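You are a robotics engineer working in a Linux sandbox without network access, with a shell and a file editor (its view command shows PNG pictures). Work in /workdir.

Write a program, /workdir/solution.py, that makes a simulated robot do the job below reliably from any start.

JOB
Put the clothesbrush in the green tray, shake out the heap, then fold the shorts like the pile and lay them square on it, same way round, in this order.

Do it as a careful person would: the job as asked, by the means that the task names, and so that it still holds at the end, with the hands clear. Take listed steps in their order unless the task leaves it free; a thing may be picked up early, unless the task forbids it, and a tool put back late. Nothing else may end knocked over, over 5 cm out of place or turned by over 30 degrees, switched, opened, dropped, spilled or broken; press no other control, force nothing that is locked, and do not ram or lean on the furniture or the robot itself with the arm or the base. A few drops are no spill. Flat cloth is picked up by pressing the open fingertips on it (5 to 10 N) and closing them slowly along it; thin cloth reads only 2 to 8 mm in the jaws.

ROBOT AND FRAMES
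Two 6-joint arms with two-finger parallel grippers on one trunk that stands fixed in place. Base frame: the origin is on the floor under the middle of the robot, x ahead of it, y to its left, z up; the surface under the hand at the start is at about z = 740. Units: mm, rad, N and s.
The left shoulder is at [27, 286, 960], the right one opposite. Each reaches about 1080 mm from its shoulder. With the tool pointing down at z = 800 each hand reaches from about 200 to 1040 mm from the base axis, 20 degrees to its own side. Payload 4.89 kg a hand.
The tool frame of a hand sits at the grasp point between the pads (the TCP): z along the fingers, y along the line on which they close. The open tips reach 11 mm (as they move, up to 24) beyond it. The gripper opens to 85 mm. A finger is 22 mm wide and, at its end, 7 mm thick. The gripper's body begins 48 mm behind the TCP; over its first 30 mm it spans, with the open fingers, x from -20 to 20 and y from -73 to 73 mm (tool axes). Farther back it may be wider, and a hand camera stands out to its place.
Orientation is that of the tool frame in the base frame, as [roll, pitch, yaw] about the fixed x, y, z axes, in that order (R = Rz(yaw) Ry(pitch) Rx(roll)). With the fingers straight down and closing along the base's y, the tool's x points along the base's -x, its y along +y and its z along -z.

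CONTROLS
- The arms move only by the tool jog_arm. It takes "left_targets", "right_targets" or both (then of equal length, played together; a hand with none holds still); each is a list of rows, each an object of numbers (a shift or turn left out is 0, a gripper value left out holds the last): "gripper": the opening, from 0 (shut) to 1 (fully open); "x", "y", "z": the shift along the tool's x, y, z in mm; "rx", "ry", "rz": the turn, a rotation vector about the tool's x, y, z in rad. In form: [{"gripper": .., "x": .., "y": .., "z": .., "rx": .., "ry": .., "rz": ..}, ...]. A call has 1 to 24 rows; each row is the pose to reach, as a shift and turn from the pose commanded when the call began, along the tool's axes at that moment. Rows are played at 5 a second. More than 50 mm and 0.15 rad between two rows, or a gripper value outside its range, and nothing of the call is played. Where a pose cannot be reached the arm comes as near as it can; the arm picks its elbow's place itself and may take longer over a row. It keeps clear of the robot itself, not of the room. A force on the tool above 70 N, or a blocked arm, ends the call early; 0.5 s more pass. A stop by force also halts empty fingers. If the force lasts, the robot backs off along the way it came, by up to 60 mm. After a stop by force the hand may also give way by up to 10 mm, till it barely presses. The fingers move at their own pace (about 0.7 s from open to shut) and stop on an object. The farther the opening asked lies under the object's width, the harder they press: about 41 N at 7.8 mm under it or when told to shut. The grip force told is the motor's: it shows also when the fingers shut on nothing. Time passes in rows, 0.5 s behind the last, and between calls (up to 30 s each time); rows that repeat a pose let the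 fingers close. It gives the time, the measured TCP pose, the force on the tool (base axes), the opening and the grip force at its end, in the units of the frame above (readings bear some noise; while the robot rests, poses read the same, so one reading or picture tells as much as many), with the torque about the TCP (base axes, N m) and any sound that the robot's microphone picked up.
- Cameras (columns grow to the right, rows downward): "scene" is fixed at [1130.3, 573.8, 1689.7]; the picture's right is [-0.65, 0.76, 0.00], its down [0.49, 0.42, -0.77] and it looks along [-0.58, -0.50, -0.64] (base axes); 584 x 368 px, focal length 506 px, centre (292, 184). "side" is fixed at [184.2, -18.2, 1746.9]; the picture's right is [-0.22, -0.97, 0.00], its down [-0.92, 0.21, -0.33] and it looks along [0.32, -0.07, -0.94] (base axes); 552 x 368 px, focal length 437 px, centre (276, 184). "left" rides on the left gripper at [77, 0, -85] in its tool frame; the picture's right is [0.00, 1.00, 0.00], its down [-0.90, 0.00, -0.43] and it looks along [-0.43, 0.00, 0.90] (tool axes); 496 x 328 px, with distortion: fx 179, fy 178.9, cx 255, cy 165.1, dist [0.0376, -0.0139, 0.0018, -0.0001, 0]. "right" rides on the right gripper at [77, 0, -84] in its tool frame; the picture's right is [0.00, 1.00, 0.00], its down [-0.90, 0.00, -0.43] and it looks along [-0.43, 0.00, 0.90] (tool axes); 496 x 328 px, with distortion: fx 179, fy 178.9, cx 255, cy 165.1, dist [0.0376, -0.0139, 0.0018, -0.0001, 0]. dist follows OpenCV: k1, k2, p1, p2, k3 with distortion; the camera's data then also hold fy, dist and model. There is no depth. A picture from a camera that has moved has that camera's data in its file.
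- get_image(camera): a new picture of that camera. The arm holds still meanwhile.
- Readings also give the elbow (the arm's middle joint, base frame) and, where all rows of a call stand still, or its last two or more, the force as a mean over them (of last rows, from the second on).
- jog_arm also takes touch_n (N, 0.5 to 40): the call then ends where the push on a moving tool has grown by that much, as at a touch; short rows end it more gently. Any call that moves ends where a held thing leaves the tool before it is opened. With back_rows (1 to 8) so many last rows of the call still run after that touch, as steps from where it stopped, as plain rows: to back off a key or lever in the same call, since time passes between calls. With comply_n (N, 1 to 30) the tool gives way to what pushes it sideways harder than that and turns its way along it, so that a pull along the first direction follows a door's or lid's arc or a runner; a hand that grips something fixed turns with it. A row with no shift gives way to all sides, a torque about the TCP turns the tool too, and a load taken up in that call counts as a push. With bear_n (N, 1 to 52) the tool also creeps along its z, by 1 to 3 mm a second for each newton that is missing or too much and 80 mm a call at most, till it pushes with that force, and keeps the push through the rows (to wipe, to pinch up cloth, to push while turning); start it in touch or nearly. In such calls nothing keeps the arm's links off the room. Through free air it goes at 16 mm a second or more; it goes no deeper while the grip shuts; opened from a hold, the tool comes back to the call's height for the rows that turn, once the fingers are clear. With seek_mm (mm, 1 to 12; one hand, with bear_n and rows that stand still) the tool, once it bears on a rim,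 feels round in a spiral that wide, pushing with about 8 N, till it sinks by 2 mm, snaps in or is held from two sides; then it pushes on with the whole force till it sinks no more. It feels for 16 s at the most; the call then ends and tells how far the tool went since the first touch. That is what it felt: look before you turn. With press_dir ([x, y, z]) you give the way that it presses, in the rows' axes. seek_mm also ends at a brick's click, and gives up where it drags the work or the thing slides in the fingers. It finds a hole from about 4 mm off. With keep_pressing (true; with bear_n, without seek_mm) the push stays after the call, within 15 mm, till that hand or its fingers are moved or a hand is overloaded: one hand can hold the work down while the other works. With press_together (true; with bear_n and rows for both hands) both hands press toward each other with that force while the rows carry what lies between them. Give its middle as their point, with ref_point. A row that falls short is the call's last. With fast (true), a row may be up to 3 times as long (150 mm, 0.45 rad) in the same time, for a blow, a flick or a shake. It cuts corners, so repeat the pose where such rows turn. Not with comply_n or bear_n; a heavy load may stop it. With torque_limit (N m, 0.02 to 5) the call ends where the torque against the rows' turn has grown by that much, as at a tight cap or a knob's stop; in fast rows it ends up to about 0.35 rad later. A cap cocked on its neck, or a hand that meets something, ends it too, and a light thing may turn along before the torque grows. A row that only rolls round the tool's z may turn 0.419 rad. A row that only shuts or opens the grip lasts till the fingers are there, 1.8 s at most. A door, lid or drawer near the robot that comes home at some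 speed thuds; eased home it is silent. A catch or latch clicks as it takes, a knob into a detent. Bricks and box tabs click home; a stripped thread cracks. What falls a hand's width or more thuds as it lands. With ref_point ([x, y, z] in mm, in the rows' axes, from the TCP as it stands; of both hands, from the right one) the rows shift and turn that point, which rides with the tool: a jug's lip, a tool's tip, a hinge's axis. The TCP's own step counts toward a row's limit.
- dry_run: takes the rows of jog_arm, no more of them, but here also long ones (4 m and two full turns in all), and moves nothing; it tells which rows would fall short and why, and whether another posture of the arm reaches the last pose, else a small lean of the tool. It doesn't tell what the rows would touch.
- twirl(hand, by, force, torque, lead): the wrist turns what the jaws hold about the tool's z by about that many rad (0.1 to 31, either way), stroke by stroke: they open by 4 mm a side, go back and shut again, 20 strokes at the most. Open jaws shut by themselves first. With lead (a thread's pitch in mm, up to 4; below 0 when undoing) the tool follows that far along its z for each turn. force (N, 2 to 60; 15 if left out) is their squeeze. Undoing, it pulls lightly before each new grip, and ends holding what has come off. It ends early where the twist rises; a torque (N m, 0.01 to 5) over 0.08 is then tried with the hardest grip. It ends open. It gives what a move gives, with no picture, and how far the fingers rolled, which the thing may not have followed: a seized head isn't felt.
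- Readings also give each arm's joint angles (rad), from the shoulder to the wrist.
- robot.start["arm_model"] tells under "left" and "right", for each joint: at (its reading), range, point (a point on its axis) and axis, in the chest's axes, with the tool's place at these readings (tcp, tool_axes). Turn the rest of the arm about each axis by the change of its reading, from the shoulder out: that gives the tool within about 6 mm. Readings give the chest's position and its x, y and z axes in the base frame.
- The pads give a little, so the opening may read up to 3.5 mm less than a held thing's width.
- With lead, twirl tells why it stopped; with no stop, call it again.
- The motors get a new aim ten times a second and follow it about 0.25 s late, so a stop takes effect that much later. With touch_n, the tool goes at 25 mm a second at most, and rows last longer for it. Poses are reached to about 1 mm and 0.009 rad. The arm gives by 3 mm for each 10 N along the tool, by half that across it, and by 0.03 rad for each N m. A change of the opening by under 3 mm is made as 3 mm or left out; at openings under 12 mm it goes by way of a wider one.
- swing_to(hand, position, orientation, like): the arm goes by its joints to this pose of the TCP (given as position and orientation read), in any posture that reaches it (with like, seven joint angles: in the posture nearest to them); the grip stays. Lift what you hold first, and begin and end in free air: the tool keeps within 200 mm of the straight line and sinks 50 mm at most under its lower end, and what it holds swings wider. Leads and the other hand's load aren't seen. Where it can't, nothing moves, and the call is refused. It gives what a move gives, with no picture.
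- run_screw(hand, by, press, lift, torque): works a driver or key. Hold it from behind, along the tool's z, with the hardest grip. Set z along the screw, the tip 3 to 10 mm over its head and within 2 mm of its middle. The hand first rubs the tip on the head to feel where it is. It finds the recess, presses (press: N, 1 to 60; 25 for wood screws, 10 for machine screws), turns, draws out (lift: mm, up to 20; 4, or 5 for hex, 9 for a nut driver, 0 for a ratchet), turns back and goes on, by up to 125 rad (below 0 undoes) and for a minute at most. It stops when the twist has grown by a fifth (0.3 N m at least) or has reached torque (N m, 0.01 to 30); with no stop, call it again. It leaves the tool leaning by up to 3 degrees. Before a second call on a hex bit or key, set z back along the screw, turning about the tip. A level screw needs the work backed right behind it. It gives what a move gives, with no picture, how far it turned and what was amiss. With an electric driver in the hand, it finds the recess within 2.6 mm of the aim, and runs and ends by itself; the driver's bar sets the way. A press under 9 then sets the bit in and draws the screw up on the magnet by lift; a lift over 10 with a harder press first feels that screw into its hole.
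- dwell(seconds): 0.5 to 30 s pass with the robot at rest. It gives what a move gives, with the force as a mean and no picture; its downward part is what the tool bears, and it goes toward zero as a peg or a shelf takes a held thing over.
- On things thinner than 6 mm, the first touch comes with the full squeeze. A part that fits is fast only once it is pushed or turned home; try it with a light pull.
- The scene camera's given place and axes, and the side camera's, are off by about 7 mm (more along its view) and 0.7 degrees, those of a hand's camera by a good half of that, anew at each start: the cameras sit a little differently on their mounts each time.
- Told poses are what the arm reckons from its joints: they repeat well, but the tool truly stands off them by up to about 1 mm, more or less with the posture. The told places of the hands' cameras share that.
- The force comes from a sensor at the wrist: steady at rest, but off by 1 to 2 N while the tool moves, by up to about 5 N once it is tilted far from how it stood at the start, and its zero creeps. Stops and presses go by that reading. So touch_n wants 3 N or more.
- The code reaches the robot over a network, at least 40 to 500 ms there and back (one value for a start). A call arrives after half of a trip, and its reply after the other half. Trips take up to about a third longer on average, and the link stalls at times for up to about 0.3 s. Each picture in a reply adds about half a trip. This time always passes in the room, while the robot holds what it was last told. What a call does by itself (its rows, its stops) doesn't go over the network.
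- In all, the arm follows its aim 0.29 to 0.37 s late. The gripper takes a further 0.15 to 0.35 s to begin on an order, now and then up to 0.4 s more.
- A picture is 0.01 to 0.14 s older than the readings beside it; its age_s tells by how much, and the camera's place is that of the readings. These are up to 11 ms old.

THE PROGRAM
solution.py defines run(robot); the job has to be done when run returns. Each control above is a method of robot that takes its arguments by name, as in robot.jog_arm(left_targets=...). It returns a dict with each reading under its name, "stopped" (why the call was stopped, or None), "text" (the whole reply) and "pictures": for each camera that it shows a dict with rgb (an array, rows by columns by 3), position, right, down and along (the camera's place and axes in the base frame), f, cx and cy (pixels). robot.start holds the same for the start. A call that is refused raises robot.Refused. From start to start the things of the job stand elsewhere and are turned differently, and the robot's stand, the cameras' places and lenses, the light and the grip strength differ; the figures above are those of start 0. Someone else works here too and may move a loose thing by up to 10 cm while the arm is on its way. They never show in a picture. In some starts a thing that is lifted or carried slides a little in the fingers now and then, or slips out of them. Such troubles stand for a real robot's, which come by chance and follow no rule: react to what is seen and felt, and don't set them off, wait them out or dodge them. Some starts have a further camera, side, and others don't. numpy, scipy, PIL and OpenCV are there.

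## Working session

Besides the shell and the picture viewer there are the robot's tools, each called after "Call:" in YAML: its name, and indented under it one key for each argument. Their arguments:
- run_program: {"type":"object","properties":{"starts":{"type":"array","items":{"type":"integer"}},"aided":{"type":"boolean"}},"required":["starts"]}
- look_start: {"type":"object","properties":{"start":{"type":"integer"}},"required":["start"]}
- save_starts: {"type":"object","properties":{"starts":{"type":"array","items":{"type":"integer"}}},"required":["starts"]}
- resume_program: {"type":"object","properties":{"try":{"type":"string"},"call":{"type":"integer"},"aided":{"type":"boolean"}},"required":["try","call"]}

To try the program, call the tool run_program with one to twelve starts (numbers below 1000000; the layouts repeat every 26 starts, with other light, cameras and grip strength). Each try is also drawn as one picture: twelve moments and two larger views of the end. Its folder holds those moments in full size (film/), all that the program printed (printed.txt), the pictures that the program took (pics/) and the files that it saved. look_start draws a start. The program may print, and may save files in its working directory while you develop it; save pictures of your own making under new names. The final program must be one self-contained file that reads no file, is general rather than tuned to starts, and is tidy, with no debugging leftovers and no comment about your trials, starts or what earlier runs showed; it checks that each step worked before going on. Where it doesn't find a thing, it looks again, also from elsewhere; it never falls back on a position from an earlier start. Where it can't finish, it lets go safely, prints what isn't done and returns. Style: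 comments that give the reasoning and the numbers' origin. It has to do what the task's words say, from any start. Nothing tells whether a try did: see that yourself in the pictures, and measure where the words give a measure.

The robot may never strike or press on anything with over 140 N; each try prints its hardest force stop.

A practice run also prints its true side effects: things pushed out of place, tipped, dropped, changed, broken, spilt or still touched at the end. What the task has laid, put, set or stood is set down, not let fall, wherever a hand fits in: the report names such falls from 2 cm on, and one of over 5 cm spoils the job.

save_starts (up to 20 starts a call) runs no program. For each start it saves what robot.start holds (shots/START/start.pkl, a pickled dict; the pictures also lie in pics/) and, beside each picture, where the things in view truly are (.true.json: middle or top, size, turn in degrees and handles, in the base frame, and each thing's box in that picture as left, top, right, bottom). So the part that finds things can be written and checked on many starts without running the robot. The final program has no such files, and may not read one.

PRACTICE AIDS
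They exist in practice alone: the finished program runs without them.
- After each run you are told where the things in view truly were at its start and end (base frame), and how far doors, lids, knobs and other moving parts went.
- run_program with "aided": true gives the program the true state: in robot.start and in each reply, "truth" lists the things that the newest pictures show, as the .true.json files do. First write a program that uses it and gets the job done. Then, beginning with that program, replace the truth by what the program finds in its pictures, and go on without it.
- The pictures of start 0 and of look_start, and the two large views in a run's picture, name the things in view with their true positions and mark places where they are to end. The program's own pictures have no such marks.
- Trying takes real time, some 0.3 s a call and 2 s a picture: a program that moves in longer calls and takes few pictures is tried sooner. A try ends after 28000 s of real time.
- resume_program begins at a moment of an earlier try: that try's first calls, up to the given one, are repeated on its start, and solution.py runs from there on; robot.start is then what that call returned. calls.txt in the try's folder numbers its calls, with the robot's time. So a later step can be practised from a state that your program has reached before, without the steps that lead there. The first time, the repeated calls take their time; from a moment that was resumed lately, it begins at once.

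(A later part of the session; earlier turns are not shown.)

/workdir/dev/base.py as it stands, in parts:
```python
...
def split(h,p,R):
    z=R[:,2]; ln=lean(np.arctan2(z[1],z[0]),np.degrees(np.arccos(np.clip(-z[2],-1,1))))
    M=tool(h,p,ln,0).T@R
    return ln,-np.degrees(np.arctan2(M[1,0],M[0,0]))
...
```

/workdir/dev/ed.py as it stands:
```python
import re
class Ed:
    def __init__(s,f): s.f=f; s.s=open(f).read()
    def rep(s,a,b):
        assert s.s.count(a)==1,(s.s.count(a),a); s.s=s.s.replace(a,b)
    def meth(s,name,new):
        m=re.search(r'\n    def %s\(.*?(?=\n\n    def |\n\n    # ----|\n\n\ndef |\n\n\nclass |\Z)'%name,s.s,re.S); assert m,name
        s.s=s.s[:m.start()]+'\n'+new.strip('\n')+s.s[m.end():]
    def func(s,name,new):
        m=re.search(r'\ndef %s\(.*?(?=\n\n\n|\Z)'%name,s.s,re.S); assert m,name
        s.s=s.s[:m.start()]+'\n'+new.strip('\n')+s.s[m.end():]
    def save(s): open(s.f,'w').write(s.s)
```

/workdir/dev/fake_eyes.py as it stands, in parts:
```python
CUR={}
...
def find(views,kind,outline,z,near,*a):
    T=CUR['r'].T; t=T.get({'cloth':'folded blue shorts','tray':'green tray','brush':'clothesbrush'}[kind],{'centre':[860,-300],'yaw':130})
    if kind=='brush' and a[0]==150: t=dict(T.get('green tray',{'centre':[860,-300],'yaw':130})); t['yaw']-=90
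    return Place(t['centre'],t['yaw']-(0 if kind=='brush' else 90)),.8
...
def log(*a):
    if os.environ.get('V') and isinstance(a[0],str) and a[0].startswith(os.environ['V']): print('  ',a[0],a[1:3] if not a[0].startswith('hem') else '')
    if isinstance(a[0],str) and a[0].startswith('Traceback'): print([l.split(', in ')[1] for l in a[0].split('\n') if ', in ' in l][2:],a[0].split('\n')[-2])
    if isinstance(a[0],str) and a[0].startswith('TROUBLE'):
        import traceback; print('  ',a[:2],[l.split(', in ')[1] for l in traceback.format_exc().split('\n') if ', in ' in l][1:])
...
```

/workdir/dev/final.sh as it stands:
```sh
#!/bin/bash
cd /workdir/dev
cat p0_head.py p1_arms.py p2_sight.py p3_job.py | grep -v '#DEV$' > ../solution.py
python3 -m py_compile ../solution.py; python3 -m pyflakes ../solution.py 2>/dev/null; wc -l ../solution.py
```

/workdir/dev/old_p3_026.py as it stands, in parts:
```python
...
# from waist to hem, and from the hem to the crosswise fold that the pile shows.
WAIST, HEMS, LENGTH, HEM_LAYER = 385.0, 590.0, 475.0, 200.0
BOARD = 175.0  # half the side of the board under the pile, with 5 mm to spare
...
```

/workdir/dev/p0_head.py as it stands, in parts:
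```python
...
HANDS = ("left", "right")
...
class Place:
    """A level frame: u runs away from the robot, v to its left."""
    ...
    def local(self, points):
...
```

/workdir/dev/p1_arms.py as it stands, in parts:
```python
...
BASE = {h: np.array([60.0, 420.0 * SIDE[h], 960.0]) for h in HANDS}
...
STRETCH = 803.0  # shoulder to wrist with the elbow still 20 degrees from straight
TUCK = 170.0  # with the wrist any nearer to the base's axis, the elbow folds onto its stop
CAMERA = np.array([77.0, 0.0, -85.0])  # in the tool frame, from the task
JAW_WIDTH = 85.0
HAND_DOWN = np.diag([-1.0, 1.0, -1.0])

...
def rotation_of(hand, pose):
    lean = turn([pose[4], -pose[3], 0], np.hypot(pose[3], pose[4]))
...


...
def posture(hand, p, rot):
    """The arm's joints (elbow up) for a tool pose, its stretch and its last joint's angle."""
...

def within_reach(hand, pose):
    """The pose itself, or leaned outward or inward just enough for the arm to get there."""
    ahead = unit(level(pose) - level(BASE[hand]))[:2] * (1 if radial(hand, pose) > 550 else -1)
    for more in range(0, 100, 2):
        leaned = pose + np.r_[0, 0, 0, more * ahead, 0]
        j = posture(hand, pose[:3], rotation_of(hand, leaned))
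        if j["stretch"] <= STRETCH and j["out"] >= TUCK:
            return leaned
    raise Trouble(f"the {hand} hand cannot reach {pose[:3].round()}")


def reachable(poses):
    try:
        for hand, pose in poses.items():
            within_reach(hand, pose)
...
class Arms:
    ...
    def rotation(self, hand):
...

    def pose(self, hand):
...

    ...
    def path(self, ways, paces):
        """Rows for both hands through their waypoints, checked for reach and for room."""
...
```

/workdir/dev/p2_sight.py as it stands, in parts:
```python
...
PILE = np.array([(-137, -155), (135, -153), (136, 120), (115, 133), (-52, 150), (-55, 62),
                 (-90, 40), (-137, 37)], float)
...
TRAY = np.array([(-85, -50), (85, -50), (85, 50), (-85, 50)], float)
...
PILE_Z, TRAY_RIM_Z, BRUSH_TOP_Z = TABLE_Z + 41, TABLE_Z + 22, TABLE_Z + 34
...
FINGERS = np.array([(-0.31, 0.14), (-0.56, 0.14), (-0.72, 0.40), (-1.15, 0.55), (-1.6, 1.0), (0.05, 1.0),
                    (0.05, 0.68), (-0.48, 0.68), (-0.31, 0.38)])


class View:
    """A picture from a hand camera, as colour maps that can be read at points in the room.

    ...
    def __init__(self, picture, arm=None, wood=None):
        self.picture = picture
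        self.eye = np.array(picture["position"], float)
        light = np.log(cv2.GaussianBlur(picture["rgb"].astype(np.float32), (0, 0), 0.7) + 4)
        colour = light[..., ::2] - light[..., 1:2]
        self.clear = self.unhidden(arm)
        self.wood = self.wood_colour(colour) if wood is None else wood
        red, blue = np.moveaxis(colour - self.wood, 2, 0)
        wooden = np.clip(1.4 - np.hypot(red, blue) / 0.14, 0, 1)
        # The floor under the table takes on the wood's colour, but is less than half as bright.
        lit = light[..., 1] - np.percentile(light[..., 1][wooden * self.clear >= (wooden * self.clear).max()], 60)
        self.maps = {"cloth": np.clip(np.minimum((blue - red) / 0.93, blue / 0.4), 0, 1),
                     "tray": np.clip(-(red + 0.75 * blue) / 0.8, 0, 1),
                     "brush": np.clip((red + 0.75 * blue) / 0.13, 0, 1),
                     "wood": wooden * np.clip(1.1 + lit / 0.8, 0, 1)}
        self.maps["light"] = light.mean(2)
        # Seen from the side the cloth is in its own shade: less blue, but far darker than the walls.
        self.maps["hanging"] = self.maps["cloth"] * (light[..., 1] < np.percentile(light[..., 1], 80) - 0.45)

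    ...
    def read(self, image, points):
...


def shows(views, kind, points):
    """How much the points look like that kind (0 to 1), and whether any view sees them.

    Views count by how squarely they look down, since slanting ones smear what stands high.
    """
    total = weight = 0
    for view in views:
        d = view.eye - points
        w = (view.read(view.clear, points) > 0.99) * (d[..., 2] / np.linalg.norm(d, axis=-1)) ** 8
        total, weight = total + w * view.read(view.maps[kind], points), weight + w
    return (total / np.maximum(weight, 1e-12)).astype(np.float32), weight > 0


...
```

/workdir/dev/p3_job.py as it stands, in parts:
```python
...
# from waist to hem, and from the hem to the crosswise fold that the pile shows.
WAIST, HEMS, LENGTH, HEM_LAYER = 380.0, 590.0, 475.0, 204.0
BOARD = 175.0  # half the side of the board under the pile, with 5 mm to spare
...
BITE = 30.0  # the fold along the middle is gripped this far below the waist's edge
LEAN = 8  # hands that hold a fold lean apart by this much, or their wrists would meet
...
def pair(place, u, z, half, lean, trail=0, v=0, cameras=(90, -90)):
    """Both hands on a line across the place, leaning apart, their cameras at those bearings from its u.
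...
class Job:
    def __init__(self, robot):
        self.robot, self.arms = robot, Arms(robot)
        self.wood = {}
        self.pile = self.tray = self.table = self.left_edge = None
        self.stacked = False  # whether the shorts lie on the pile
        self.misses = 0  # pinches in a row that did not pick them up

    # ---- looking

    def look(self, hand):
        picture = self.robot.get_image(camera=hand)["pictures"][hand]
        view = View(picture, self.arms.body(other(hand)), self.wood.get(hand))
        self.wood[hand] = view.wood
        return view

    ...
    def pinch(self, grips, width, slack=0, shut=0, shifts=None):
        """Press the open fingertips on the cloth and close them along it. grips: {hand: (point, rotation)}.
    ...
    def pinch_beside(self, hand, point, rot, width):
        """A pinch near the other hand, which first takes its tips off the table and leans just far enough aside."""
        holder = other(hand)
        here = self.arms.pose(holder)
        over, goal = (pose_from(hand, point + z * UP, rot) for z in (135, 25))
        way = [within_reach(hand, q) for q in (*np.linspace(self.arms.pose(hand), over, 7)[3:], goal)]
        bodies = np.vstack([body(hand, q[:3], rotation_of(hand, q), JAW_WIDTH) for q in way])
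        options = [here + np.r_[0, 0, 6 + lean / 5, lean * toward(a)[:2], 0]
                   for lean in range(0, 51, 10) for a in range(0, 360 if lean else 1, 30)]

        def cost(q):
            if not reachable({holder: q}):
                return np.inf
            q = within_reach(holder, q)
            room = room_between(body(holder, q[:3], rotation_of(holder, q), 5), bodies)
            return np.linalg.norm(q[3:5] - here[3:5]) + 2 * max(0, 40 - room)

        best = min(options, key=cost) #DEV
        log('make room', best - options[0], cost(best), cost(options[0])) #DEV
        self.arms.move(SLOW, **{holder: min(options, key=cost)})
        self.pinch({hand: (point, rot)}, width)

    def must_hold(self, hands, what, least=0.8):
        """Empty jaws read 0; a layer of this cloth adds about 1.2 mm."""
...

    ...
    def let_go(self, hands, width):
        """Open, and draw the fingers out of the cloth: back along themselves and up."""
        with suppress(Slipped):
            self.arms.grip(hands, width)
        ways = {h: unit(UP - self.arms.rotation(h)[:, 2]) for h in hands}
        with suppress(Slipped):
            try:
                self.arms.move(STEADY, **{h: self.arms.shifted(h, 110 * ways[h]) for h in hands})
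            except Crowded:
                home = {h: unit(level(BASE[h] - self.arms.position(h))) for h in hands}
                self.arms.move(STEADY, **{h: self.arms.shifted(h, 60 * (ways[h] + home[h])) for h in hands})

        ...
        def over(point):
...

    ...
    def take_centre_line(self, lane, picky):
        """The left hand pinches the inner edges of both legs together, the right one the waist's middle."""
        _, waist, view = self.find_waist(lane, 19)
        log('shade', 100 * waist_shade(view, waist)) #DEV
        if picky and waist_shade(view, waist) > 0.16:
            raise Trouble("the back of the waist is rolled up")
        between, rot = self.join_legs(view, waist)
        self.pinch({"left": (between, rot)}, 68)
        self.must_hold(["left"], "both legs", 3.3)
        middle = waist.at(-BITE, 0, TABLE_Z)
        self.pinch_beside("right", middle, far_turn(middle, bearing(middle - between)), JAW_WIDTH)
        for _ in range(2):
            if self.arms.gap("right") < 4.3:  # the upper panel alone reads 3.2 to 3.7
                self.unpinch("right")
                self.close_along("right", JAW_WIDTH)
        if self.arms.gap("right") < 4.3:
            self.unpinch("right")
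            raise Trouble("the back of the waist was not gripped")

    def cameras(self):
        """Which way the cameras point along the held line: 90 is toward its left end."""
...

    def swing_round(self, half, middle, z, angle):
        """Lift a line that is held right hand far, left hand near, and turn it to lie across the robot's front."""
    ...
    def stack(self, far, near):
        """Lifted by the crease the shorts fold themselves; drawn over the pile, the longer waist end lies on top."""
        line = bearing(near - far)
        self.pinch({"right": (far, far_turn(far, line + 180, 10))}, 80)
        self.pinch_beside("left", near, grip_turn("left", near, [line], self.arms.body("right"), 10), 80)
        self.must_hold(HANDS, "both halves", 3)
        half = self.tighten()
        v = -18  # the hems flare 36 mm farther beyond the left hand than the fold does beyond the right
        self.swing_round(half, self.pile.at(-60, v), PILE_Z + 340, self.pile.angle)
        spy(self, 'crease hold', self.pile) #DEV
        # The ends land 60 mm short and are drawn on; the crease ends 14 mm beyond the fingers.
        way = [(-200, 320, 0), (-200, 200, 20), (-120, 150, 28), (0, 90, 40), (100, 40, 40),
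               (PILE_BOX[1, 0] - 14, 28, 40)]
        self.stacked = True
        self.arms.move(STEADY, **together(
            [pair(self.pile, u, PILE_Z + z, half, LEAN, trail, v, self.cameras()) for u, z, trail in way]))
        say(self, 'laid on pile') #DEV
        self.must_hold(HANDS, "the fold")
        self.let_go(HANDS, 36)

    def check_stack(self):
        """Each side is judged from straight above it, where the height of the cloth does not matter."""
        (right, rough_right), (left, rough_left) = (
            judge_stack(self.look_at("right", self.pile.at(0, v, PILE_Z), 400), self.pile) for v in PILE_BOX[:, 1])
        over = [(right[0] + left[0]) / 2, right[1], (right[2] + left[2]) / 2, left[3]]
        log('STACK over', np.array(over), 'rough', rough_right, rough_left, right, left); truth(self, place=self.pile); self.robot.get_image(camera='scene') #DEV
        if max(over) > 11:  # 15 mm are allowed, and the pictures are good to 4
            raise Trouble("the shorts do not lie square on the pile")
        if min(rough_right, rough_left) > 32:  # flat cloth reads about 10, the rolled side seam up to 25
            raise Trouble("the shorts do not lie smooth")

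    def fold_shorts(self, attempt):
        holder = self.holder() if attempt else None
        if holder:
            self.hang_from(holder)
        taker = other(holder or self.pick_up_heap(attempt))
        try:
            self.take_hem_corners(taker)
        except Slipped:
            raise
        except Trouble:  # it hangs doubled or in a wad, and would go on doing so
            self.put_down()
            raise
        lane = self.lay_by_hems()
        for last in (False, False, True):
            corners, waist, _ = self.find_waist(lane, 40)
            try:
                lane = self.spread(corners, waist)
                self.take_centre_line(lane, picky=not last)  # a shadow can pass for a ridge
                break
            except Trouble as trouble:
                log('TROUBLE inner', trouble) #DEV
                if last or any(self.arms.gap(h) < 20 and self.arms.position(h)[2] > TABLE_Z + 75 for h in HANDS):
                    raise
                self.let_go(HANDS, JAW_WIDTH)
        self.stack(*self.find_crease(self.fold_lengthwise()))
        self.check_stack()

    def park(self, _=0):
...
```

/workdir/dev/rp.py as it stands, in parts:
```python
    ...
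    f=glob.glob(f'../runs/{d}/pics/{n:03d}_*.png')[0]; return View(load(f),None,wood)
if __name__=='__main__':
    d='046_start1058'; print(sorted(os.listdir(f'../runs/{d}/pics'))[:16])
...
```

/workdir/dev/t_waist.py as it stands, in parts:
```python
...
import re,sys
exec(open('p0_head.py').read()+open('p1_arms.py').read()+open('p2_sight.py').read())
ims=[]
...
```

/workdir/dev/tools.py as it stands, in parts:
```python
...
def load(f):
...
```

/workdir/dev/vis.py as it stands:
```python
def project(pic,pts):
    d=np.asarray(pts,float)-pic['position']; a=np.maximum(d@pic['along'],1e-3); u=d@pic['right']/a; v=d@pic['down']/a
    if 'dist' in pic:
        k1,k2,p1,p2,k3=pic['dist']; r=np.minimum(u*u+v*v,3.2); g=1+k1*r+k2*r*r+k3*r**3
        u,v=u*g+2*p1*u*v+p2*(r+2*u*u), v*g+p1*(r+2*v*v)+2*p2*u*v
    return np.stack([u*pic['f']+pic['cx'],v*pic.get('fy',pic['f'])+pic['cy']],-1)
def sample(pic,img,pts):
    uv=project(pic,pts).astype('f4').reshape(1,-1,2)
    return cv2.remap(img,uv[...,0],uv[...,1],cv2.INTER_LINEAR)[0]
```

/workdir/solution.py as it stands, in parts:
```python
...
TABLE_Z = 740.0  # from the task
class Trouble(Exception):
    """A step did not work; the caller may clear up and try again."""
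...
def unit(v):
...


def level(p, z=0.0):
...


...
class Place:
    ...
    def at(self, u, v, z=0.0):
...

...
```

```bash
cd /workdir/dev; cat > cal.py <<'E'
import sys,glob,os,time,pickle
from tools import *
exec(open('p0_head.py').read()+open('p1_arms.py').read()+open('p2_sight.py').read())
np.set_printoptions(precision=1,suppress=True,linewidth=200)
ZT=float(os.environ.get('ZT',10))
def tool_of(p):
    y=p['right']; x=-.9022*p['down']-.4313*p['along']; z=np.cross(x,y); rot=np.c_[x,y,z]
    return p['position']-rot@CAMERA,rot
TIP=np.array([(11,49,ZT),(11,42.5,ZT),(-11,42.5,ZT),(-11,42.5,ZT-25)],float)
def mount_error(view,tcp,rot):
    edge=np.vstack([np.linspace(a,b,8,endpoint=False)+ (b-a)/16 for a,b in zip(TIP,TIP[1:])])
    out=np.repeat([(1,0,1),(0,-1,0),(0,-1,0)],8,axis=0)*1.0; out[:8]*=.7
    pts=np.stack([np.vstack([(edge+k*out)*[1,s,1] for s in (1,-1)]) for k in (-1,1)])
    errors=np.mgrid[-11:12,-11:12,-11:12].reshape(3,-1).T
    light=view.read(view.maps['light'],tcp+(pts[:,None]-errors[:,None])@rot.T)
    score=np.minimum(light[1]-light[0],.7).mean(1)
    return errors[score>score.max()-.03].mean(0),score.max()
if __name__=='__main__':
  R={'left':[],'right':[]}
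  for d in sorted(glob.glob('../runs/04[1-6]_start*')):
    o=[]
    for h in HANDS:
        fs=sorted(glob.glob(d+f'/pics/*_{h}.png'),key=lambda f:int(os.path.basename(f).split('_')[0]))[:3]
        E=[]
        for f in fs:
            p=load(f); t=time.time(); e,s=mount_error(View(p,None,np.zeros(2)),*tool_of(p)); E.append(e); 
            o.append('%s %.2f'%(str(e).ljust(17),s))
        R[h].append(E[1]); o.append('|')
    print(d[8:].ljust(14),*o)
  for h in R: print(h,np.mean(R[h],0),np.std(R[h],0))
  print(time.time()-t)
E
python3 cal.py
```

```text
041_start167   [-0.5 -1.  -2. ]  0.66 [-0.7 -1.  -2. ]  0.65 [-1.  -1.2 -1.2]  0.63 | [-3.5  0.  -1.5]  0.59 [-4.5 -0.2 -0.2]  0.62 [-4.   0.  -1.5]  0.51 |
041_start29    [ 0.  2. -2.]     0.69 [ 0.  2. -2.]     0.68 [ 0.  2. -2.]     0.67 | [ 1.  2. -2.]     0.69 [ 1.  2. -2.]     0.66 [ 1.5  2.  -2.5]  0.64 |
041_start35    [-2.  2. -2.]     0.66 [-1.7  2.  -2. ]  0.64 [-2.   2.  -2.5]  0.67 | [-4.  2.  5.]     0.66 [-4.  2.  5.]     0.68 [-4.  2.  5.]     0.65 |
041_start36    [-0.3 -4.   6.7]  0.68 [-0.5 -4.   6.5]  0.68 [-0.3 -4.   6.7]  0.68 | [ 0.5 -1.  -0.5]  0.59 [ 0.7 -1.  -1. ]  0.65 [ 0.5 -1.  -0.5]  0.62 |
041_start43    [-0.3  5.   4. ]  0.62 [0.  5.  3.5]     0.66 [0. 5. 3.]        0.64 | [1.3 3.  0.9]     0.48 [2.2 3.  1.4]     0.64 [2.3 3.  1.3]     0.66 |
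041_start45    [3.2 0.8 6.5]     0.65 [3. 0. 7.]        0.67 [3. 0. 7.]        0.67 | [ 1. -1.  6.]     0.70 [ 1. -1.  6.]     0.66 [ 1. -1.  6.]     0.67 |
041_start51    [-3.3 -4.   4.7]  0.68 [-4. -4.  5.]     0.67 [-3.5 -4.   4.5]  0.67 | [0.  1.7 1.3]     0.65 [0.  1.  1.5]     0.63 [0.2 1.8 1. ]     0.63 |
041_start56    [0. 4. 2.]        0.65 [-0.3  4.   2.7]  0.68 [-0.3  4.   2.7]  0.68 | [ 1.   2.  -1.5]  0.66 [ 1.3  2.  -2. ]  0.63 [ 1.3  2.  -2. ]  0.62 |
042_start0     [1.5 0.5 0.5]     0.62 [1.6 0.6 0.9]     0.64 [1.5 0.7 0.5]     0.63 | [-2.5 -1.   9.5]  0.69 [-2.5 -1.   9.5]  0.65 [-2.5 -1.   9.5]  0.65 |
042_start1     [-1.5 -1.   1. ]  0.66 [-1.5 -1.   1. ]  0.65 [-1.5 -1.   1. ]  0.64 | [-4.5  1.7  3.5]  0.62 [-4.5  1.7  3.5]  0.61 [-4.4  2.   3.6]  0.59 |
042_start18    [ 0.  -1.5  6. ]  0.62 [ 0.1 -1.4  5.6]  0.58 [-0.1 -1.6  5.9]  0.62 | [ 1.7 -2.  -8.3]  0.53 [ 1.7 -2.  -9. ]  0.66 [ 1.8 -2.  -8.8]  0.69 |
042_start2     [-2.4  2.   6.2]  0.51 [-2.   2.   4.5]  0.60 [-2.   2.   5.5]  0.69 | [ 0.5 -1.   8. ]  0.55 [ 0.5 -1.   8.5]  0.66 [ 0.7 -1.   8. ]  0.67 |
042_start3     [-2.   2.   1.5]  0.69 [-2.  2.  2.]     0.68 [-2.3  2.   2. ]  0.67 | [-2.3  0.  -1. ]  0.66 [-0.7  0.6 -2.3]  0.61 [-2.3  0.  -1. ]  0.63 |
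042_start36    [-0.3 -4.   6.7]  0.68 [-0.5 -4.   6.5]  0.68 | [ 0.5 -1.  -0.5]  0.59 [ 0.7 -1.  -1. ]  0.65 [ 0.5 -1.  -0.5]  0.62 |
042_start43    [-0.3  5.   4. ]  0.62 [0.  5.  3.5]     0.66 [0.  5.  3.5]     0.66 | [1.3 3.  0.9]     0.48 [2.5 3.  1. ]     0.64 [2.3 3.  1.3]     0.66 |
042_start5     [ 1.6 -2.2  2.8]  0.64 [ 1.6 -2.4  2.9]  0.63 | [1.7 0.  5.7]     0.60 [1.5 0.  6. ]     0.62 [1.5 0.  6. ]     0.64 |
043_start52    [-2.  2.  4.]     0.70 [-1.5  2.   3.5]  0.69 [-2.  2.  4.]     0.68 | [-4.5  3.   3.5]  0.66 [-5.  3.  4.]     0.64 [-4.3  3.   3.7]  0.59 |
043_start54    [-6.   1.7  3.7]  0.66 [-6.   1.7  3.7]  0.65 [-6.   1.7  3.7]  0.65 | [-1.7 -2.   0. ]  0.56 [-1.7 -2.  -0.7]  0.65 [-1.7 -2.  -0.7]  0.63 |
043_start58    [3.5 1.  1. ]     0.67 [3.7 1.  0.7]     0.69 [3.7 1.  0.7]     0.69 | [ 1.5  0.  -2. ]  0.55 [ 2.3  0.  -2.7]  0.66 [ 1.5  0.  -2. ]  0.57 |
043_start64    [1.  4.  6.5]     0.65 [1.  4.  6.5]     0.68 [1.3 4.  6.3]     0.66 | [-2.  -1.   6.5]  0.66 [-2.  -1.   6.5]  0.64 [-2. -1.  7.]     0.58 |
043_start65    [ 8.7  2.  -4.3]  0.69 [ 8.7  2.  -4.3]  0.69 [ 9.   2.  -4.5]  0.66 | [ 2.5 -1.   2. ]  0.63 [ 2.5 -1.   2. ]  0.63 [ 2.5 -1.   2. ]  0.59 |
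043_start66    [ 0.5 -4.  -1.5]  0.66 [ 0.3 -4.  -1.7]  0.68 [ 0.3 -4.  -1.7]  0.67 | [-1. -4.  3.]     0.70 [-1. -4.  3.]     0.68 [-1. -4.  3.]     0.66 |
043_start68    [-5.5  0.   3. ]  0.66 [-5.3 -0.3  2.8]  0.63 [-5.4 -0.2  2.8]  0.64 | [ 2.3 -4.   4.3]  0.59 [ 2. -4.  5.]     0.67 [ 2.7 -4.   4.7]  0.60 |
043_start70    [-2.  -0.6 -0.4]  0.60 [-2.3 -1.   0. ]  0.63 [-2.  -1.  -0.5]  0.63 | [ 0.6 -2.3  6.7]  0.41 [-1.8 -0.6 10.8]  0.45 [-1.7 -0.7 11. ]  0.47 |
043_start72    [-1.6 -1.8  4.2]  0.64 [-1.5 -2.   4. ]  0.61 [-1.5 -2.   4. ]  0.64 | [-2.7  0.5  0. ]  0.58 [-3.  0.  0.]     0.66 [-2.8  0.4  0.2]  0.64 |
043_start73    [-1.   1.   4.5]  0.69 [-1.   1.   4.5]  0.68 [-1.   1.   4.5]  0.67 | [-1.5  0.   0. ]  0.65 [-2.   0.   0.5]  0.61 [-1.5  0.   0. ]  0.59 |
043_start74    [4.5 3.  1. ]     0.66 [4.3 3.  1.3]     0.67 [4.5 3.  1.5]     0.65 | [ 3. -1. -3.]     0.68 [ 2.7 -1.  -2.3]  0.66 [ 3. -1. -3.]     0.67 |
043_start75    [ 0. -1.  8.]     0.63 [-0.5 -1.   8.5]  0.68 [-0.5 -1.   8.5]  0.68 | [-1.5 -2.   3. ]  0.59 [-1.6 -2.4  3.1]  0.62 [-1.5 -2.   3. ]  0.60 |
044_start193   [ 1.3 -4.   2.3]  0.67 [ 1.5 -4.   2. ]  0.67 [ 1.5 -4.   2. ]  0.65 | [3. 3. 0.]        0.61 [ 3.   3.  -0.5]  0.64 [3. 3. 0.]        0.67 |
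044_start79    [ 2.  -2.  -3.5]  0.70 [ 2.  -2.  -3.5]  0.69 [ 2.  -2.  -3.5]  0.69 | [-2. -1. -3.]     0.70 [-2. -1. -3.]     0.68 [-2. -1. -3.]     0.66 |
044_start81    [-2.  -6.   4.5]  0.68 [-2.  -6.   4.5]  0.67 [-1.7 -6.   4.3]  0.67 | [-2.3 -2.  -0.3]  0.63 [-3. -2.  0.]     0.62 [-2. -2. -1.]     0.66 |
044_start82    [1.7 3.  3. ]     0.62 [1.7 3.  3. ]     0.64 [1.7 3.  3. ]     0.63 | [-3.3 -2.   3. ]  0.61 [-3.3 -2.   2.7]  0.67 [-3.  -2.   2.5]  0.61 |
044_start83    [-1.5  0.   3.5]  0.68 [-1.3  0.   3. ]  0.65 [-1.3  0.   3. ]  0.66 | [-2.3  1.   3. ]  0.61 [-2.5  1.   3. ]  0.63 [-2.5  1.   3. ]  0.64 |
044_start85    [-5.  1.  5.]     0.70 [-5.  1.  5.]     0.69 [-5.  1.  5.]     0.70 | [ 2.  -1.8 -4.8]  0.54 [ 4. -2. -3.]     0.67 [ 4.5 -2.  -3. ]  0.61 |
044_start86    [-1. -1.  7.]     0.68 [-1.  -1.   6.5]  0.67 [-1.5 -1.   7.5]  0.67 | [-2.  -2.   0.5]  0.67 [-1.6 -2.4  0. ]  0.62 [-1.5 -2.   0. ]  0.61 |
044_start87    [-2.5  2.   8.5]  0.59 [-3.  2.  9.]     0.68 [-3.  2.  9.]     0.70 | [ 1.5  3.  -3. ]  0.57 [ 1.3  3.  -3. ]  0.66 [ 1.5  3.  -3. ]  0.65 |
044_start88    [ 4.7  4.  -1.3]  0.65 [ 4.3  3.7 -1.3]  0.68 [ 4.  3. -1.]     0.63 | [0.3 3.  8.3]     0.63 [0.  3.  8.5]     0.67 [0.5 3.  8.5]     0.62 |
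044_start93    [ 5.7 -2.   4.7]  0.62 [ 5.5 -1.5  4.5]  0.65 [ 5.5 -2.   4.5]  0.65 | [ 4.  -2.  -3.5]  0.67 [ 3.7 -2.  -3.3]  0.64 [ 4.  -2.  -3.5]  0.66 |
044_start95    [ 5.   4.  -5.5]  0.70 [ 5.  4. -5.]     0.68 [ 5.4  4.  -5.2]  0.56 | [-0.3  3.   2.7]  0.55 [-1.  3.  3.]     0.68 [-1.  3.  3.]     0.70 |
044_start96    [0. 2. 2.]        0.65 [0. 2. 2.]        0.64 [0. 2. 2.]        0.68 | [-2.3 -2.   4.7]  0.53 [-2.5 -2.   5. ]  0.63 [-2.7 -2.   5. ]  0.67 |
045_start193   [ 1.3 -4.   2.3]  0.67 [ 1.5 -4.   2. ]  0.67 [ 1.5 -4.   2. ]  0.65 | [3. 3. 0.]        0.61 [3. 3. 0.]        0.64 [3. 3. 0.]        0.67 |
045_start72    [-1.6 -1.8  4.2]  0.64 [-1.5 -2.   4.5]  0.61 [-1.5 -2.   4. ]  0.65 | [-2.7  0.5  0. ]  0.58 [-3.  0.  0.]     0.65 [-2.8  0.4  0.2]  0.64 |
045_start85    [-5.  1.  5.]     0.70 [-5.  1.  5.]     0.69 [-5.  1.  5.]     0.70 | [ 2.  -1.8 -4.8]  0.54 [ 4. -2. -3.]     0.67 [ 4.7 -2.  -3.3]  0.61 |
045_start96    [0. 2. 2.]        0.65 [0. 2. 2.]        0.64 [0. 2. 2.]        0.68 | [-2.3 -2.   4.7]  0.53 [-2.7 -2.   5. ]  0.63 [-2.7 -2.   5. ]  0.67 |
046_start1040  [2.5 0.  5. ]     0.66 [2.5 0.  5. ]     0.65 [2.5 0.  5. ]     0.62 | [ 2.7 -1.  -5. ]  0.67 [ 2.  -1.  -4.5]  0.62 [ 2.7 -1.  -5. ]  0.60 |
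046_start1042  [ 1.8  2.8 -4.5]  0.54 [ 2.   2.  -5.5]  0.67 [ 2.   2.  -5.5]  0.66 | [-2.  -1.   3.5]  0.66 [-2.3 -1.   3. ]  0.65 [-2.  -1.   3.5]  0.65 |
046_start1044  [-2. -3.  3.]     0.67 [-2. -3.  3.]     0.69 [-2. -3.  3.]     0.68 | [ 5.2 -0.5 -3.5]  0.63 [ 5.  -0.5 -3.4]  0.63 [ 5.2 -0.4 -3.4]  0.59 |
046_start1047  [ 0. -1.  6.]     0.69 [ 0. -1.  6.]     0.67 [ 0. -1.  6.]     0.68 | [-0.4  1.  -3.8]  0.49 [-0.5  1.  -3. ]  0.64 [-0.5  1.  -3. ]  0.54 |
046_start1049  [0.  0.  3.5]     0.65 [-0.5  0.   4. ]  0.60 [-0.3  0.   3.7]  0.68 | [-5.5 -0.2  6.5]  0.55 [-4.3  0.   8. ]  0.62 [-4.   0.   8.5]  0.63 |
046_start1051  [0. 5. 0.]        0.70 [0. 5. 0.]        0.69 [ 0.   5.  -0.5]  0.67 | [-2.   2.   7.5]  0.63 [-0.7  2.3  7.3]  0.59 [-2.3  1.3  8.3]  0.65 |
046_start1053  [0.  0.  6.5]     0.68 [0.  0.  6.5]     0.69 [0.  0.  6.5]     0.68 | [3.5 3.  0.5]     0.60 [2.7 3.  0.7]     0.57 [3.  3.  0.5]     0.62 |
046_start1056  [ 2. -2.  1.]     0.66 [ 2. -2.  1.]     0.69 [ 2. -2.  1.]     0.67 | [-5.   0.   9.5]  0.63 [-5.   0.   9.5]  0.66 [-5.  0. 10.]     0.54 |
046_start1058  [ 1.5  4.  -2. ]  0.60 [ 2.2  4.5 -2.8]  0.63 [ 1.   4.  -1.5]  0.68 | [-0.5  0.  -4. ]  0.48 [-0.5  0.  -4. ]  0.63 [-0.5  0.  -4. ]  0.65 |
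046_start1059  [0. 1. 3.]        0.70 [0. 1. 3.]        0.70 [0. 1. 3.]        0.69 | [-5.   1.   3.5]  0.70 [-5.3  1.   3.7]  0.67 [-5.   1.   3.5]  0.62 |
046_start1064  [-0.3  3.   2.7]  0.68 [-0.3  3.   2.7]  0.68 [-0.3  3.   2.7]  0.65 | [-2.  -2.  -3.5]  0.70 [-2.  -2.  -3.5]  0.68 [-2.  -2.  -3.5]  0.58 |
046_start1065  [1.  2.  3.5]     0.66 [1.  2.  3.5]     0.66 [0.7 2.  3.7]     0.64 | [-1.3 -1.   6. ]  0.66 [-1.  -1.   5.5]  0.63 [-1.3 -1.   6. ]  0.63 |
left [0.  0.4 2.6] [2.7 2.7 3.3]
right [-0.5 -0.1  1.5] [2.6 1.9 4.2]
0.12511825561523438
```

```bash
cd /workdir/dev; cat > cal2.py <<'E'
import os; os.environ['ZT']='8'
from stats import truth as true_of
from cal import *
T={n:true_of(n) for n in range(26)}
rows=[]
for d in sorted(glob.glob('../runs/04[1-6]_start*')):
    n=int(d.split('start')[-1])%26; t=T[n]
    if d[8:11] in('045','042') or 'green tray' not in t: continue
    fs=sorted(glob.glob(d+'/pics/*_right.png'),key=lambda f:int(os.path.basename(f).split('_')[0]))
    ls=sorted(glob.glob(d+'/pics/*_left.png'),key=lambda f:int(os.path.basename(f).split('_')[0]))
    o=[]
    v=View(load(fs[1])); e,s=mount_error(v,*tool_of(v.picture))
    vl=View(load(ls[1])); el,s=mount_error(vl,*tool_of(vl.picture))
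    pv=next((f for f in fs[2:] if 1190<load(f)['position'][2]<1210 and load(f)['along'][2]<-.6),fs[1])
    for f,w,ee,kind,out,z,name,off in ((fs[2],v.wood,e,'tray',TRAY,TRAY_RIM_Z,'green tray',90),(pv,v.wood,e,'cloth',PILE,PILE_Z-3,'folded blue shorts',90),(ls[1],vl.wood,el,'cloth',PILE,PILE_Z-3,'folded blue shorts',90)):
        c=np.r_[t[name]['centre'][:2],0.]; a=t[name]['yaw']-off
        for k in (0,1):
            w_=View(load(f),None,w); w_.eye=w_.eye+k*tool_of(w_.picture)[1]@ee
            p,s=find([w_],kind,out,z,c,30,[a]); o+=list(Place(c,t['folded blue shorts']['yaw']-90).local(p.origin))
    rows.append(o)
r=np.array(rows); print(len(r)); np.save('/tmp/cal2.npy',r)
m=np.median(r,0); print('median',m); print('mad-sigma',1.48*np.median(abs(r-m),0)); print('p90',np.percentile(abs(r-m),90,0))
E
time python3 cal2.py
```

```text
41
median [-2.2 -1.  -1.8 -1.5 -4.  -1.6 -3.  -1.9 -3.1  2.8 -3.4  3.3]
mad-sigma [3.7 2.5 1.1 1.2 3.8 2.4 1.7 1.8 3.8 6.  3.9 3.2]
p90 [5.1 3.8 2.2 1.8 5.2 5.2 3.1 2.6 6.9 8.4 5.6 5.9]
real	0m28.295s
user	0m26.812s
sys	0m1.947s
```

```bash
cd /workdir/dev; cat > e8.py <<'E'
from ed import *
e=Ed('p1_arms.py')
e.rep('JAW_WIDTH = 85.0\n','JAW_WIDTH, TIPS = 85.0, 24.0  # the opening, and how far the shut tips reach beyond the TCP\n')
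e.func('within_reach','''
def within_reach(hand, pose):
    """The pose itself, or leaned about the fingertips just enough for the arm to get there."""
    rot = rotation_of(hand, pose)
    too_far = posture(hand, pose[:3], rot)["stretch"] > STRETCH
    ahead = unit(level(pose) - level(BASE[hand]))[:2] * (1 if too_far else -1)
    for more in range(0, 100, 2):
        leaned = pose + np.r_[0, 0, 0, more * ahead, 0]
        leaned[:3] += TIPS * (rot - rotation_of(hand, leaned))[:, 2]
        j = posture(hand, leaned[:3], rotation_of(hand, leaned))
        if j["stretch"] <= STRETCH and j["out"] >= TUCK:
            return leaned
    raise Trouble(f"the {hand} hand cannot reach {pose[:3].round()}")
''')
e.rep('for h in hands})\n\n\n    def rest','for h in hands})\n\n    def rest')
e.save()
e=Ed('p2_sight.py')
e.rep('''(0.05, 0.68), (-0.48, 0.68), (-0.31, 0.38)])
''','''(0.05, 0.68), (-0.48, 0.68), (-0.31, 0.38)])
# The edges of an open fingertip that stand out against the table, in the tool frame, and their outward sides.
FINGERTIP = np.array([(11, 49, 9), (11, 42.5, 9), (-11, 42.5, 9), (-11, 42.5, -16)])
FINGERTIP_OUT = np.array([(0.7, 0, 0.7), (0, -1, 0), (0, -1, 0)])
''')
e.rep('''def shows(views, kind, points):''','''def mount_error(view, rot):
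    """How far a hand's camera sits from its given place (tool axes), told by the dark, open fingertips.

    That is some 4 mm, and a fold that is gripped 4 mm off its line leaves the halves 8 mm apart.
    """
    edges = np.linspace(FINGERTIP[:-1], FINGERTIP[1:], 17)[1::2]
    sides = np.array([[(edges + k * FINGERTIP_OUT) * [1, s, 1] for s in (1, -1)] for k in (-1, 1)])
    errors = np.mgrid[-12:13, -12:13, -12:13].reshape(3, -1).T
    finger, ground = view.read(view.maps["light"],
                               view.eye + (sides.reshape(2, 1, -1, 3) - CAMERA - errors[:, None]) @ rot.T)
    score = np.minimum(ground - finger, 0.7).mean(1)  # capped, so that no bright patch outweighs the rest
    return errors[score > score.max() - 0.03].mean(0) * (score.max() > 0.35)


def shows(views, kind, points):''')
e.save()
e=Ed('p3_job.py')
e.rep('475.0, 204.0','475.0, 200.0')
e.rep('''        self.wood = {}
''','''        self.wood, self.mount = {}, {}  # what each camera's first picture tells about it
''')
e.rep('''        self.misses = 0  # pinches in a row that did not pick them up
''','''        self.misses = 0  # pinches in a row that did not pick them up
        self.aim = np.zeros(2)  # where to aim on the pile (u, v), after a stack that stuck out
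''')
e.rep('''        self.wood[hand] = view.wood
        return view''','''        if hand not in self.wood:
            self.wood[hand], self.mount[hand] = view.wood, mount_error(view, self.arms.rotation(hand))
            log('mount', hand, self.mount[hand]) #DEV
        view.eye += self.arms.rotation(hand) @ self.mount[hand]
        return view''')
e.rep('''        self.pinch({"left": (between, rot)}, 68)
        self.must_hold(["left"], "both legs", 3.3)
        middle = waist.at(-BITE, 0, TABLE_Z)
''','''        aside = 2 * waist.v  # the right half ends on top, and its way round the fold is 4 mm longer
        self.pinch({"left": (between + aside, rot)}, 68)
        self.must_hold(["left"], "both legs", 3.3)
        middle = waist.at(-BITE, 0, TABLE_Z) + aside
''')
e.rep('''        v = -18  # the hems flare 36 mm farther beyond the left hand than the fold does beyond the right
        self.swing_round(half, self.pile.at(-60, v), PILE_Z + 340, self.pile.angle)
''','''        # The hems flare 36 mm farther beyond the left hand than the fold does beyond the right.
        goal = Place(self.pile.at(*self.aim + [0, -18]), self.pile.angle)
        self.swing_round(half, goal.at(-60, 0), PILE_Z + 340, goal.angle)
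''')
e.rep('the crease ends 14 mm beyond the fingers','the crease ends 18 mm beyond the fingers')
e.rep('PILE_BOX[1, 0] - 14, 28, 40','PILE_BOX[1, 0] - 18, 28, 40')
e.rep('[pair(self.pile, u, PILE_Z + z, half, LEAN, trail, v, self.cameras()) for u, z, trail in way]','[pair(goal, u, PILE_Z + z, half, LEAN, trail, cameras=self.cameras()) for u, z, trail in way]')
e.rep('def check_stack(self):','def check_stack(self, attempt):')
e.rep('over = [(right[0] + left[0]) / 2, right[1], (right[2] + left[2]) / 2, left[3]]','over = np.array([(right[0] + left[0]) / 2, right[1], (right[2] + left[2]) / 2, left[3]])')
e.rep('''        if max(over) > 11:  # 15 mm are allowed, and the pictures are good to 4
            raise Trouble("the shorts do not lie square on the pile")
        if min(rough_right, rough_left) > 32:  # flat cloth reads about 10, the rolled side seam up to 25
''','''        if over.max() > 11:  # 15 mm are allowed, and the pictures are good to 4
            if over.max() < 40:  # a near miss is half chance and half the arms' posture, which recurs
                miss = np.maximum(over - 4, 0)
                self.aim = np.clip(self.aim + (miss[:2] - miss[2:]) / 2, -15, 15)
            raise Trouble("the shorts do not lie square on the pile")
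        # Flat cloth reads up to 14, a wrinkle 20 and more. Light from the side adds to both,
        # so the limit eases with each attempt.
        if min(rough_right, rough_left) > 17 + 1.5 * attempt:
''')
e.rep('        self.check_stack()\n','        self.check_stack(attempt)\n')
e.save()
E
python3 e8.py; ./final.sh
cat > cal3.py <<'E'
import glob,os
from tools import load
exec(open('../solution.py').read())
np.set_printoptions(precision=1,suppress=True)
def rot_of(p):
    y=p['right']; x=-.9022*p['down']-.4313*p['along']; return np.c_[x,y,np.cross(x,y)]
E=[]
for d in sorted(glob.glob('../runs/04[46]_start*')):
    o=[]
    for h in HANDS:
        f=sorted(glob.glob(d+f'/pics/*_{h}.png'),key=lambda f:int(os.path.basename(f).split('_')[0]))[1]
        p=load(f); o+=list(mount_error(View(p),rot_of(p)))
    E.append(o)
print(np.array(E)[-12:],np.mean(E,0),np.std(E,0))
E
time python3 cal3.py; (T=1 timeout 500 python3 fake.py 0 1 2 3 4 5 6 7 8 9 10 11 12 > /tmp/f1.txt &  T=1 timeout 500 python3 fake.py 13 14 15 16 17 18 19 20 21 22 23 24 25 > /tmp/f2.txt; wait); cat /tmp/f1.txt /tmp/f2.txt | cut -c1-230 | head -70
```

```text
1322 ../solution.py
[[ 2.5  0.   4.   2.  -1.  -5.5]
 [ 2.   2.  -6.5 -2.3 -1.   2. ]
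 [-2.  -3.   2.   5.  -0.5 -4.4]
 [ 0.  -1.   5.  -0.5  1.  -4. ]
 [-0.5  0.   3.  -4.3  0.   7. ]
 [ 0.   5.  -1.  -0.7  2.3  6.3]
 [ 0.   0.   5.5  2.7  3.  -0.3]
 [ 2.  -2.   0.  -5.   0.   8.5]
 [ 2.2  4.5 -3.8 -0.5  0.  -5. ]
 [ 0.   1.   2.  -5.3  1.   2.7]
 [-0.3  3.   1.7 -2.  -2.  -4.5]
 [ 1.   2.   2.5 -1.  -1.   4.5]] [ 0.6  0.5  1.3 -0.7  0.1  0.2] [2.4 2.7 3.6 2.8 1.9 4.4]
   spread           l trail   0 lean   5 r trail   0 lean   5 |   fold_lengthwise  l trail  40 lean   8 r trail  40 lean   8 |   stack            l trail  40 lean   8 r trail  40 lean   8 |Done.
0 t=193 room=76 [array([ 725.,   -8., 1664.]), array([ 528.,   63., 1355.])] [] 
   spread           l trail   0 lean   5 r trail   0 lean   5 |   fold_lengthwise  l trail  40 lean   8 r trail  40 lean   8 |   stack            l trail  40 lean   8 r trail  40 lean   8 |Done.
1 t=194 room=121 [array([391., 257., 845.]), array([609., 199., 766.])] [] 
   spread           l trail   0 lean   5 r trail   0 lean   5 |   fold_lengthwise  l trail  40 lean   8 r trail  38 lean   9 |   stack            l trail  24 lean  19 r trail  40 lean   8 |Done.
2 t=196 room=98 [array([ 725.,   -8., 1664.]), array([ 528.,   63., 1326.])] [] 
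   spread           l trail   0 lean   5 r trail   0 lean   5 |   fold_lengthwise  l trail  40 lean   8 r trail  40 lean   8 |   stack            l trail  40 lean   8 r trail  40 lean   8 |Done.
3 t=195 room=91 [array([ 725.,   -8., 1664.]), array([ 528.,   63., 1336.])] [] 
   spread           l trail   0 lean   5 r trail   0 lean   5 |   fold_lengthwise  l trail  40 lean   8 r trail  40 lean   8 |   stack            l trail  37 lean  11 r trail  40 lean   8 |Done.
4 t=195 room=74 [array([384.,  38., 885.]), array([814.,  26., 879.])] [] 
   spread           l trail   0 lean   5 r trail   0 lean   5 |   fold_lengthwise  l trail  40 lean   8 r trail  40 lean   8 |   stack            l trail  40 lean   8 r trail  40 lean   8 |Done.
5 t=195 room=88 [array([ 725.,   -8., 1664.]), array([ 528.,   63., 1168.])] [] 
   spread           l trail   1 lean   5 r trail  -1 lean   5 |   fold_lengthwise  l trail  40 lean   8 r trail  35 lean  11 |   stack            l trail  40 lean   8 r trail  40 lean   8 |Done.
6 t=196 room=45 [array([491., 311., 845.]), array([709., 251., 768.])] [] 
   spread           l trail  -6 lean   6 r trail  -2 lean   5 |   fold_lengthwise  l trail  40 lean   8 r trail  29 lean  15 |   stack            l trail  35 lean  10 r trail  36 lean  10 |Done.
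7 t=197 room=55 [array([542., 294., 845.]), array([754., 229., 772.])] [] 
   spread           l trail   0 lean   5 r trail  -0 lean   5 |   fold_lengthwise  l trail  40 lean   8 r trail  40 lean   8 |   stack            l trail  40 lean   8 r trail  40 lean   8 |Done.
8 t=198 room=54 [array([ 217.,  470., 1227.]), array([ 218.,  137., 1233.])] [] 
   spread           l trail  -3 lean   6 r trail  -1 lean   5 |   fold_lengthwise  l trail  40 lean   8 r trail  30 lean  14 |   stack            l trail  33 lean  12 r trail  38 lean   9 |Done.
9 t=196 room=51 [array([541., 265., 845.]), array([756., 203., 770.])] [] 
   spread           l trail   0 lean   5 r trail   0 lean   5 |   fold_lengthwise  l trail  40 lean   8 r trail  38 lean   9 |   stack            l trail  28 lean  18 r trail  40 lean   8 |Done.
10 t=196 room=79 [array([ 725.,   -8., 1664.]), array([ 528.,   63., 1264.])] [] 
   spread           l trail   0 lean   5 r trail   0 lean   5 |   fold_lengthwise  l trail  40 lean   8 r trail  40 lean   8 |   stack            l trail  40 lean   8 r trail  40 lean   8 |Done.
11 t=193 room=111 [array([ 725.,   -8., 1664.]), array([ 528.,   63., 1107.])] [] 
   spread           l trail   0 lean   5 r trail   0 lean   5 |   fold_lengthwise  l trail  40 lean   8 r trail  40 lean   8 |   stack            l trail  40 lean   8 r trail  40 lean   8 |Done.
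12 t=195 room=82 [array([ 725.,   -8., 1664.]), array([ 528.,   63., 1278.])] [] 
   spread           l trail   0 lean   5 r trail   0 lean   5 |   fold_lengthwise  l trail  40 lean   8 r trail  40 lean   8 |   stack            l trail  37 lean  10 r trail  40 lean   8 |Done.
13 t=194 room=78 [array([ 725.,   -8., 1664.]), array([ 528.,   63., 1257.])] [] 
   spread           l trail   0 lean   5 r trail   0 lean   5 |   fold_lengthwise  l trail  40 lean   8 r trail  40 lean   8 |   stack            l trail  40 lean   8 r trail  40 lean   8 |Done.
14 t=195 room=91 [array([334.,  50., 885.]), array([764.,  38., 879.])] [] 
   spread           l trail   1 lean   5 r trail  -1 lean   5 |   fold_lengthwise  l trail  40 lean   8 r trail  35 lean  11 |   stack            l trail  40 lean   8 r trail  40 lean   8 |Done.
15 t=195 room=46 [array([491., 316., 845.]), array([709., 256., 768.])] [] 
   spread           l trail   0 lean   5 r trail   0 lean   5 |   fold_lengthwise  l trail  40 lean   8 r trail  40 lean   8 |   stack            l trail  36 lean  12 r trail  40 lean   8 |Done.
16 t=195 room=76 [array([ 725.,   -8., 1664.]), array([ 528.,   63., 1239.])] [] 
   spread           l trail  -1 lean   5 r trail  -1 lean   5 |   fold_lengthwise  l trail  40 lean   8 r trail  32 lean  13 |   stack            l trail  37 lean  10 r trail  40 lean   8 |Done.
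17 t=195 room=46 [array([541., 256., 845.]), array([758., 196., 768.])] [] 
   spread           l trail  -0 lean   5 r trail -20 lean   3 |   fold_lengthwise  l trail  40 lean   8 r trail  14 lean   5 |   stack            l trail  40 lean   8 r trail   8 lean  -3 |Done.
18 t=197 room=27 [array([429.,  59., 846.]), array([620., 219., 852.])] [] 
   spread           l trail   0 lean   5 r trail   0 lean   5 |   fold_lengthwise  l trail  40 lean   8 r trail  40 lean   8 |   stack            l trail  40 lean   8 r trail  40 lean   8 |Done.
19 t=194 room=111 [array([334.,  98., 885.]), array([764.,  85., 879.])] [] 
   spread           l trail   0 lean   5 r trail  -0 lean   5 |   fold_lengthwise  l trail  40 lean   8 r trail  35 lean  11 |   stack            l trail  28 lean  15 r trail  40 lean   8 |Done.
20 t=195 room=67 [array([541., 199., 845.]), array([760., 141., 766.])] [] 
   spread           l trail   0 lean   5 r trail   0 lean   5 |   fold_lengthwise  l trail  40 lean   8 r trail  40 lean   8 |   stack            l trail  40 lean   8 r trail  40 lean   8 |Done.
21 t=195 room=77 [array([ 725.,   -8., 1664.]), array([ 528.,   63., 1217.])] [] 
   spread           l trail   0 lean   5 r trail   0 lean   5 |   fold_lengthwise  l trail  40 lean   8 r trail  40 lean   8 |   stack            l trail  40 lean   8 r trail  40 lean   8 |Done.
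22 t=195 room=112 [array([441., 197., 845.]), array([659., 139., 766.])] [] 
   spread           l trail   0 lean   5 r trail   0 lean   5 |   fold_lengthwise  l trail  40 lean   8 r trail  40 lean   8 |   stack            l trail  38 lean   9 r trail  40 lean   8 |Done.
23 t=196 room=110 [array([491., 208., 845.]), array([709., 150., 766.])] [] 
   spread           l trail   0 lean   5 r trail   0 lean   5 |   fold_lengthwise  l trail  40 lean   8 r trail  40 lean   8 |   stack            l trail  40 lean   8 r trail  40 lean   8 |Done.
24 t=194 room=83 [array([ 725.,   -8., 1664.]), array([ 528.,   63., 1282.])] [] 
   spread           l trail   0 lean   5 r trail   0 lean   5 |   fold_lengthwise  l trail  40 lean   8 r trail  40 lean   8 |   stack            l trail  40 lean   8 r trail  40 lean   8 |Done.
25 t=195 room=86 [array([ 725.,   -8., 1664.]), array([ 528.,   63., 1342.])] [] 
real	0m9.715s
user	0m8.408s
sys	0m1.757s
```

```bash
cd /workdir/dev; cat >> fake_eyes.py <<'E'
if os.environ.get('P'):
    RG=np.random.default_rng(int(os.environ['P']))
    _ft,_fd=find_table,find
    def find_table(views,pile):
        t,l=_ft(views,pile); return Place(t.at(RG.uniform(-12,12),0),t.angle+RG.uniform(-2,2)),l+RG.uniform(-12,12)
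    def find(views,kind,*a):
        p,s=_fd(views,kind,*a)
        if kind=='cloth':
            d=CUR.setdefault(('d',CUR['n']),RG.uniform(-1,1,3)*float(os.environ.get('PA',1))*[12,12,2]); p=Place(p.at(*d[:2]),p.angle+d[2])
        return p,s
E
for k in 1 3 5; do (P=$k timeout 280 python3 fake.py > /tmp/f1.txt &  P=$((k+1)) PA=4 timeout 280 python3 fake.py > /tmp/f2.txt; wait); cat /tmp/f1.txt /tmp/f2.txt | grep -v '^Done.$' | grep -v '\[\] $' | cut -c1-330 | head -20; cat /tmp/f1.txt /tmp/f2.txt | grep -c Done.; cat /tmp/f1.txt /tmp/f2.txt | grep -o 't=[0-9]*' | sort | tail -3 | tr '\n' ' '; done
```

```text
52
t=197 t=198 t=199 52
t=198 t=198 t=198 52
t=198 t=199 t=200 
```

```bash
cd /workdir/dev; cp ../solution.py final_v2.txt; awk 'length>120' ../solution.py; grep -n 'DEV\|log(\|say(' ../solution.py
```

```text
328:        light = np.log(cv2.GaussianBlur(picture["rgb"].astype(np.float32), (0, 0), 0.7) + 4)
```

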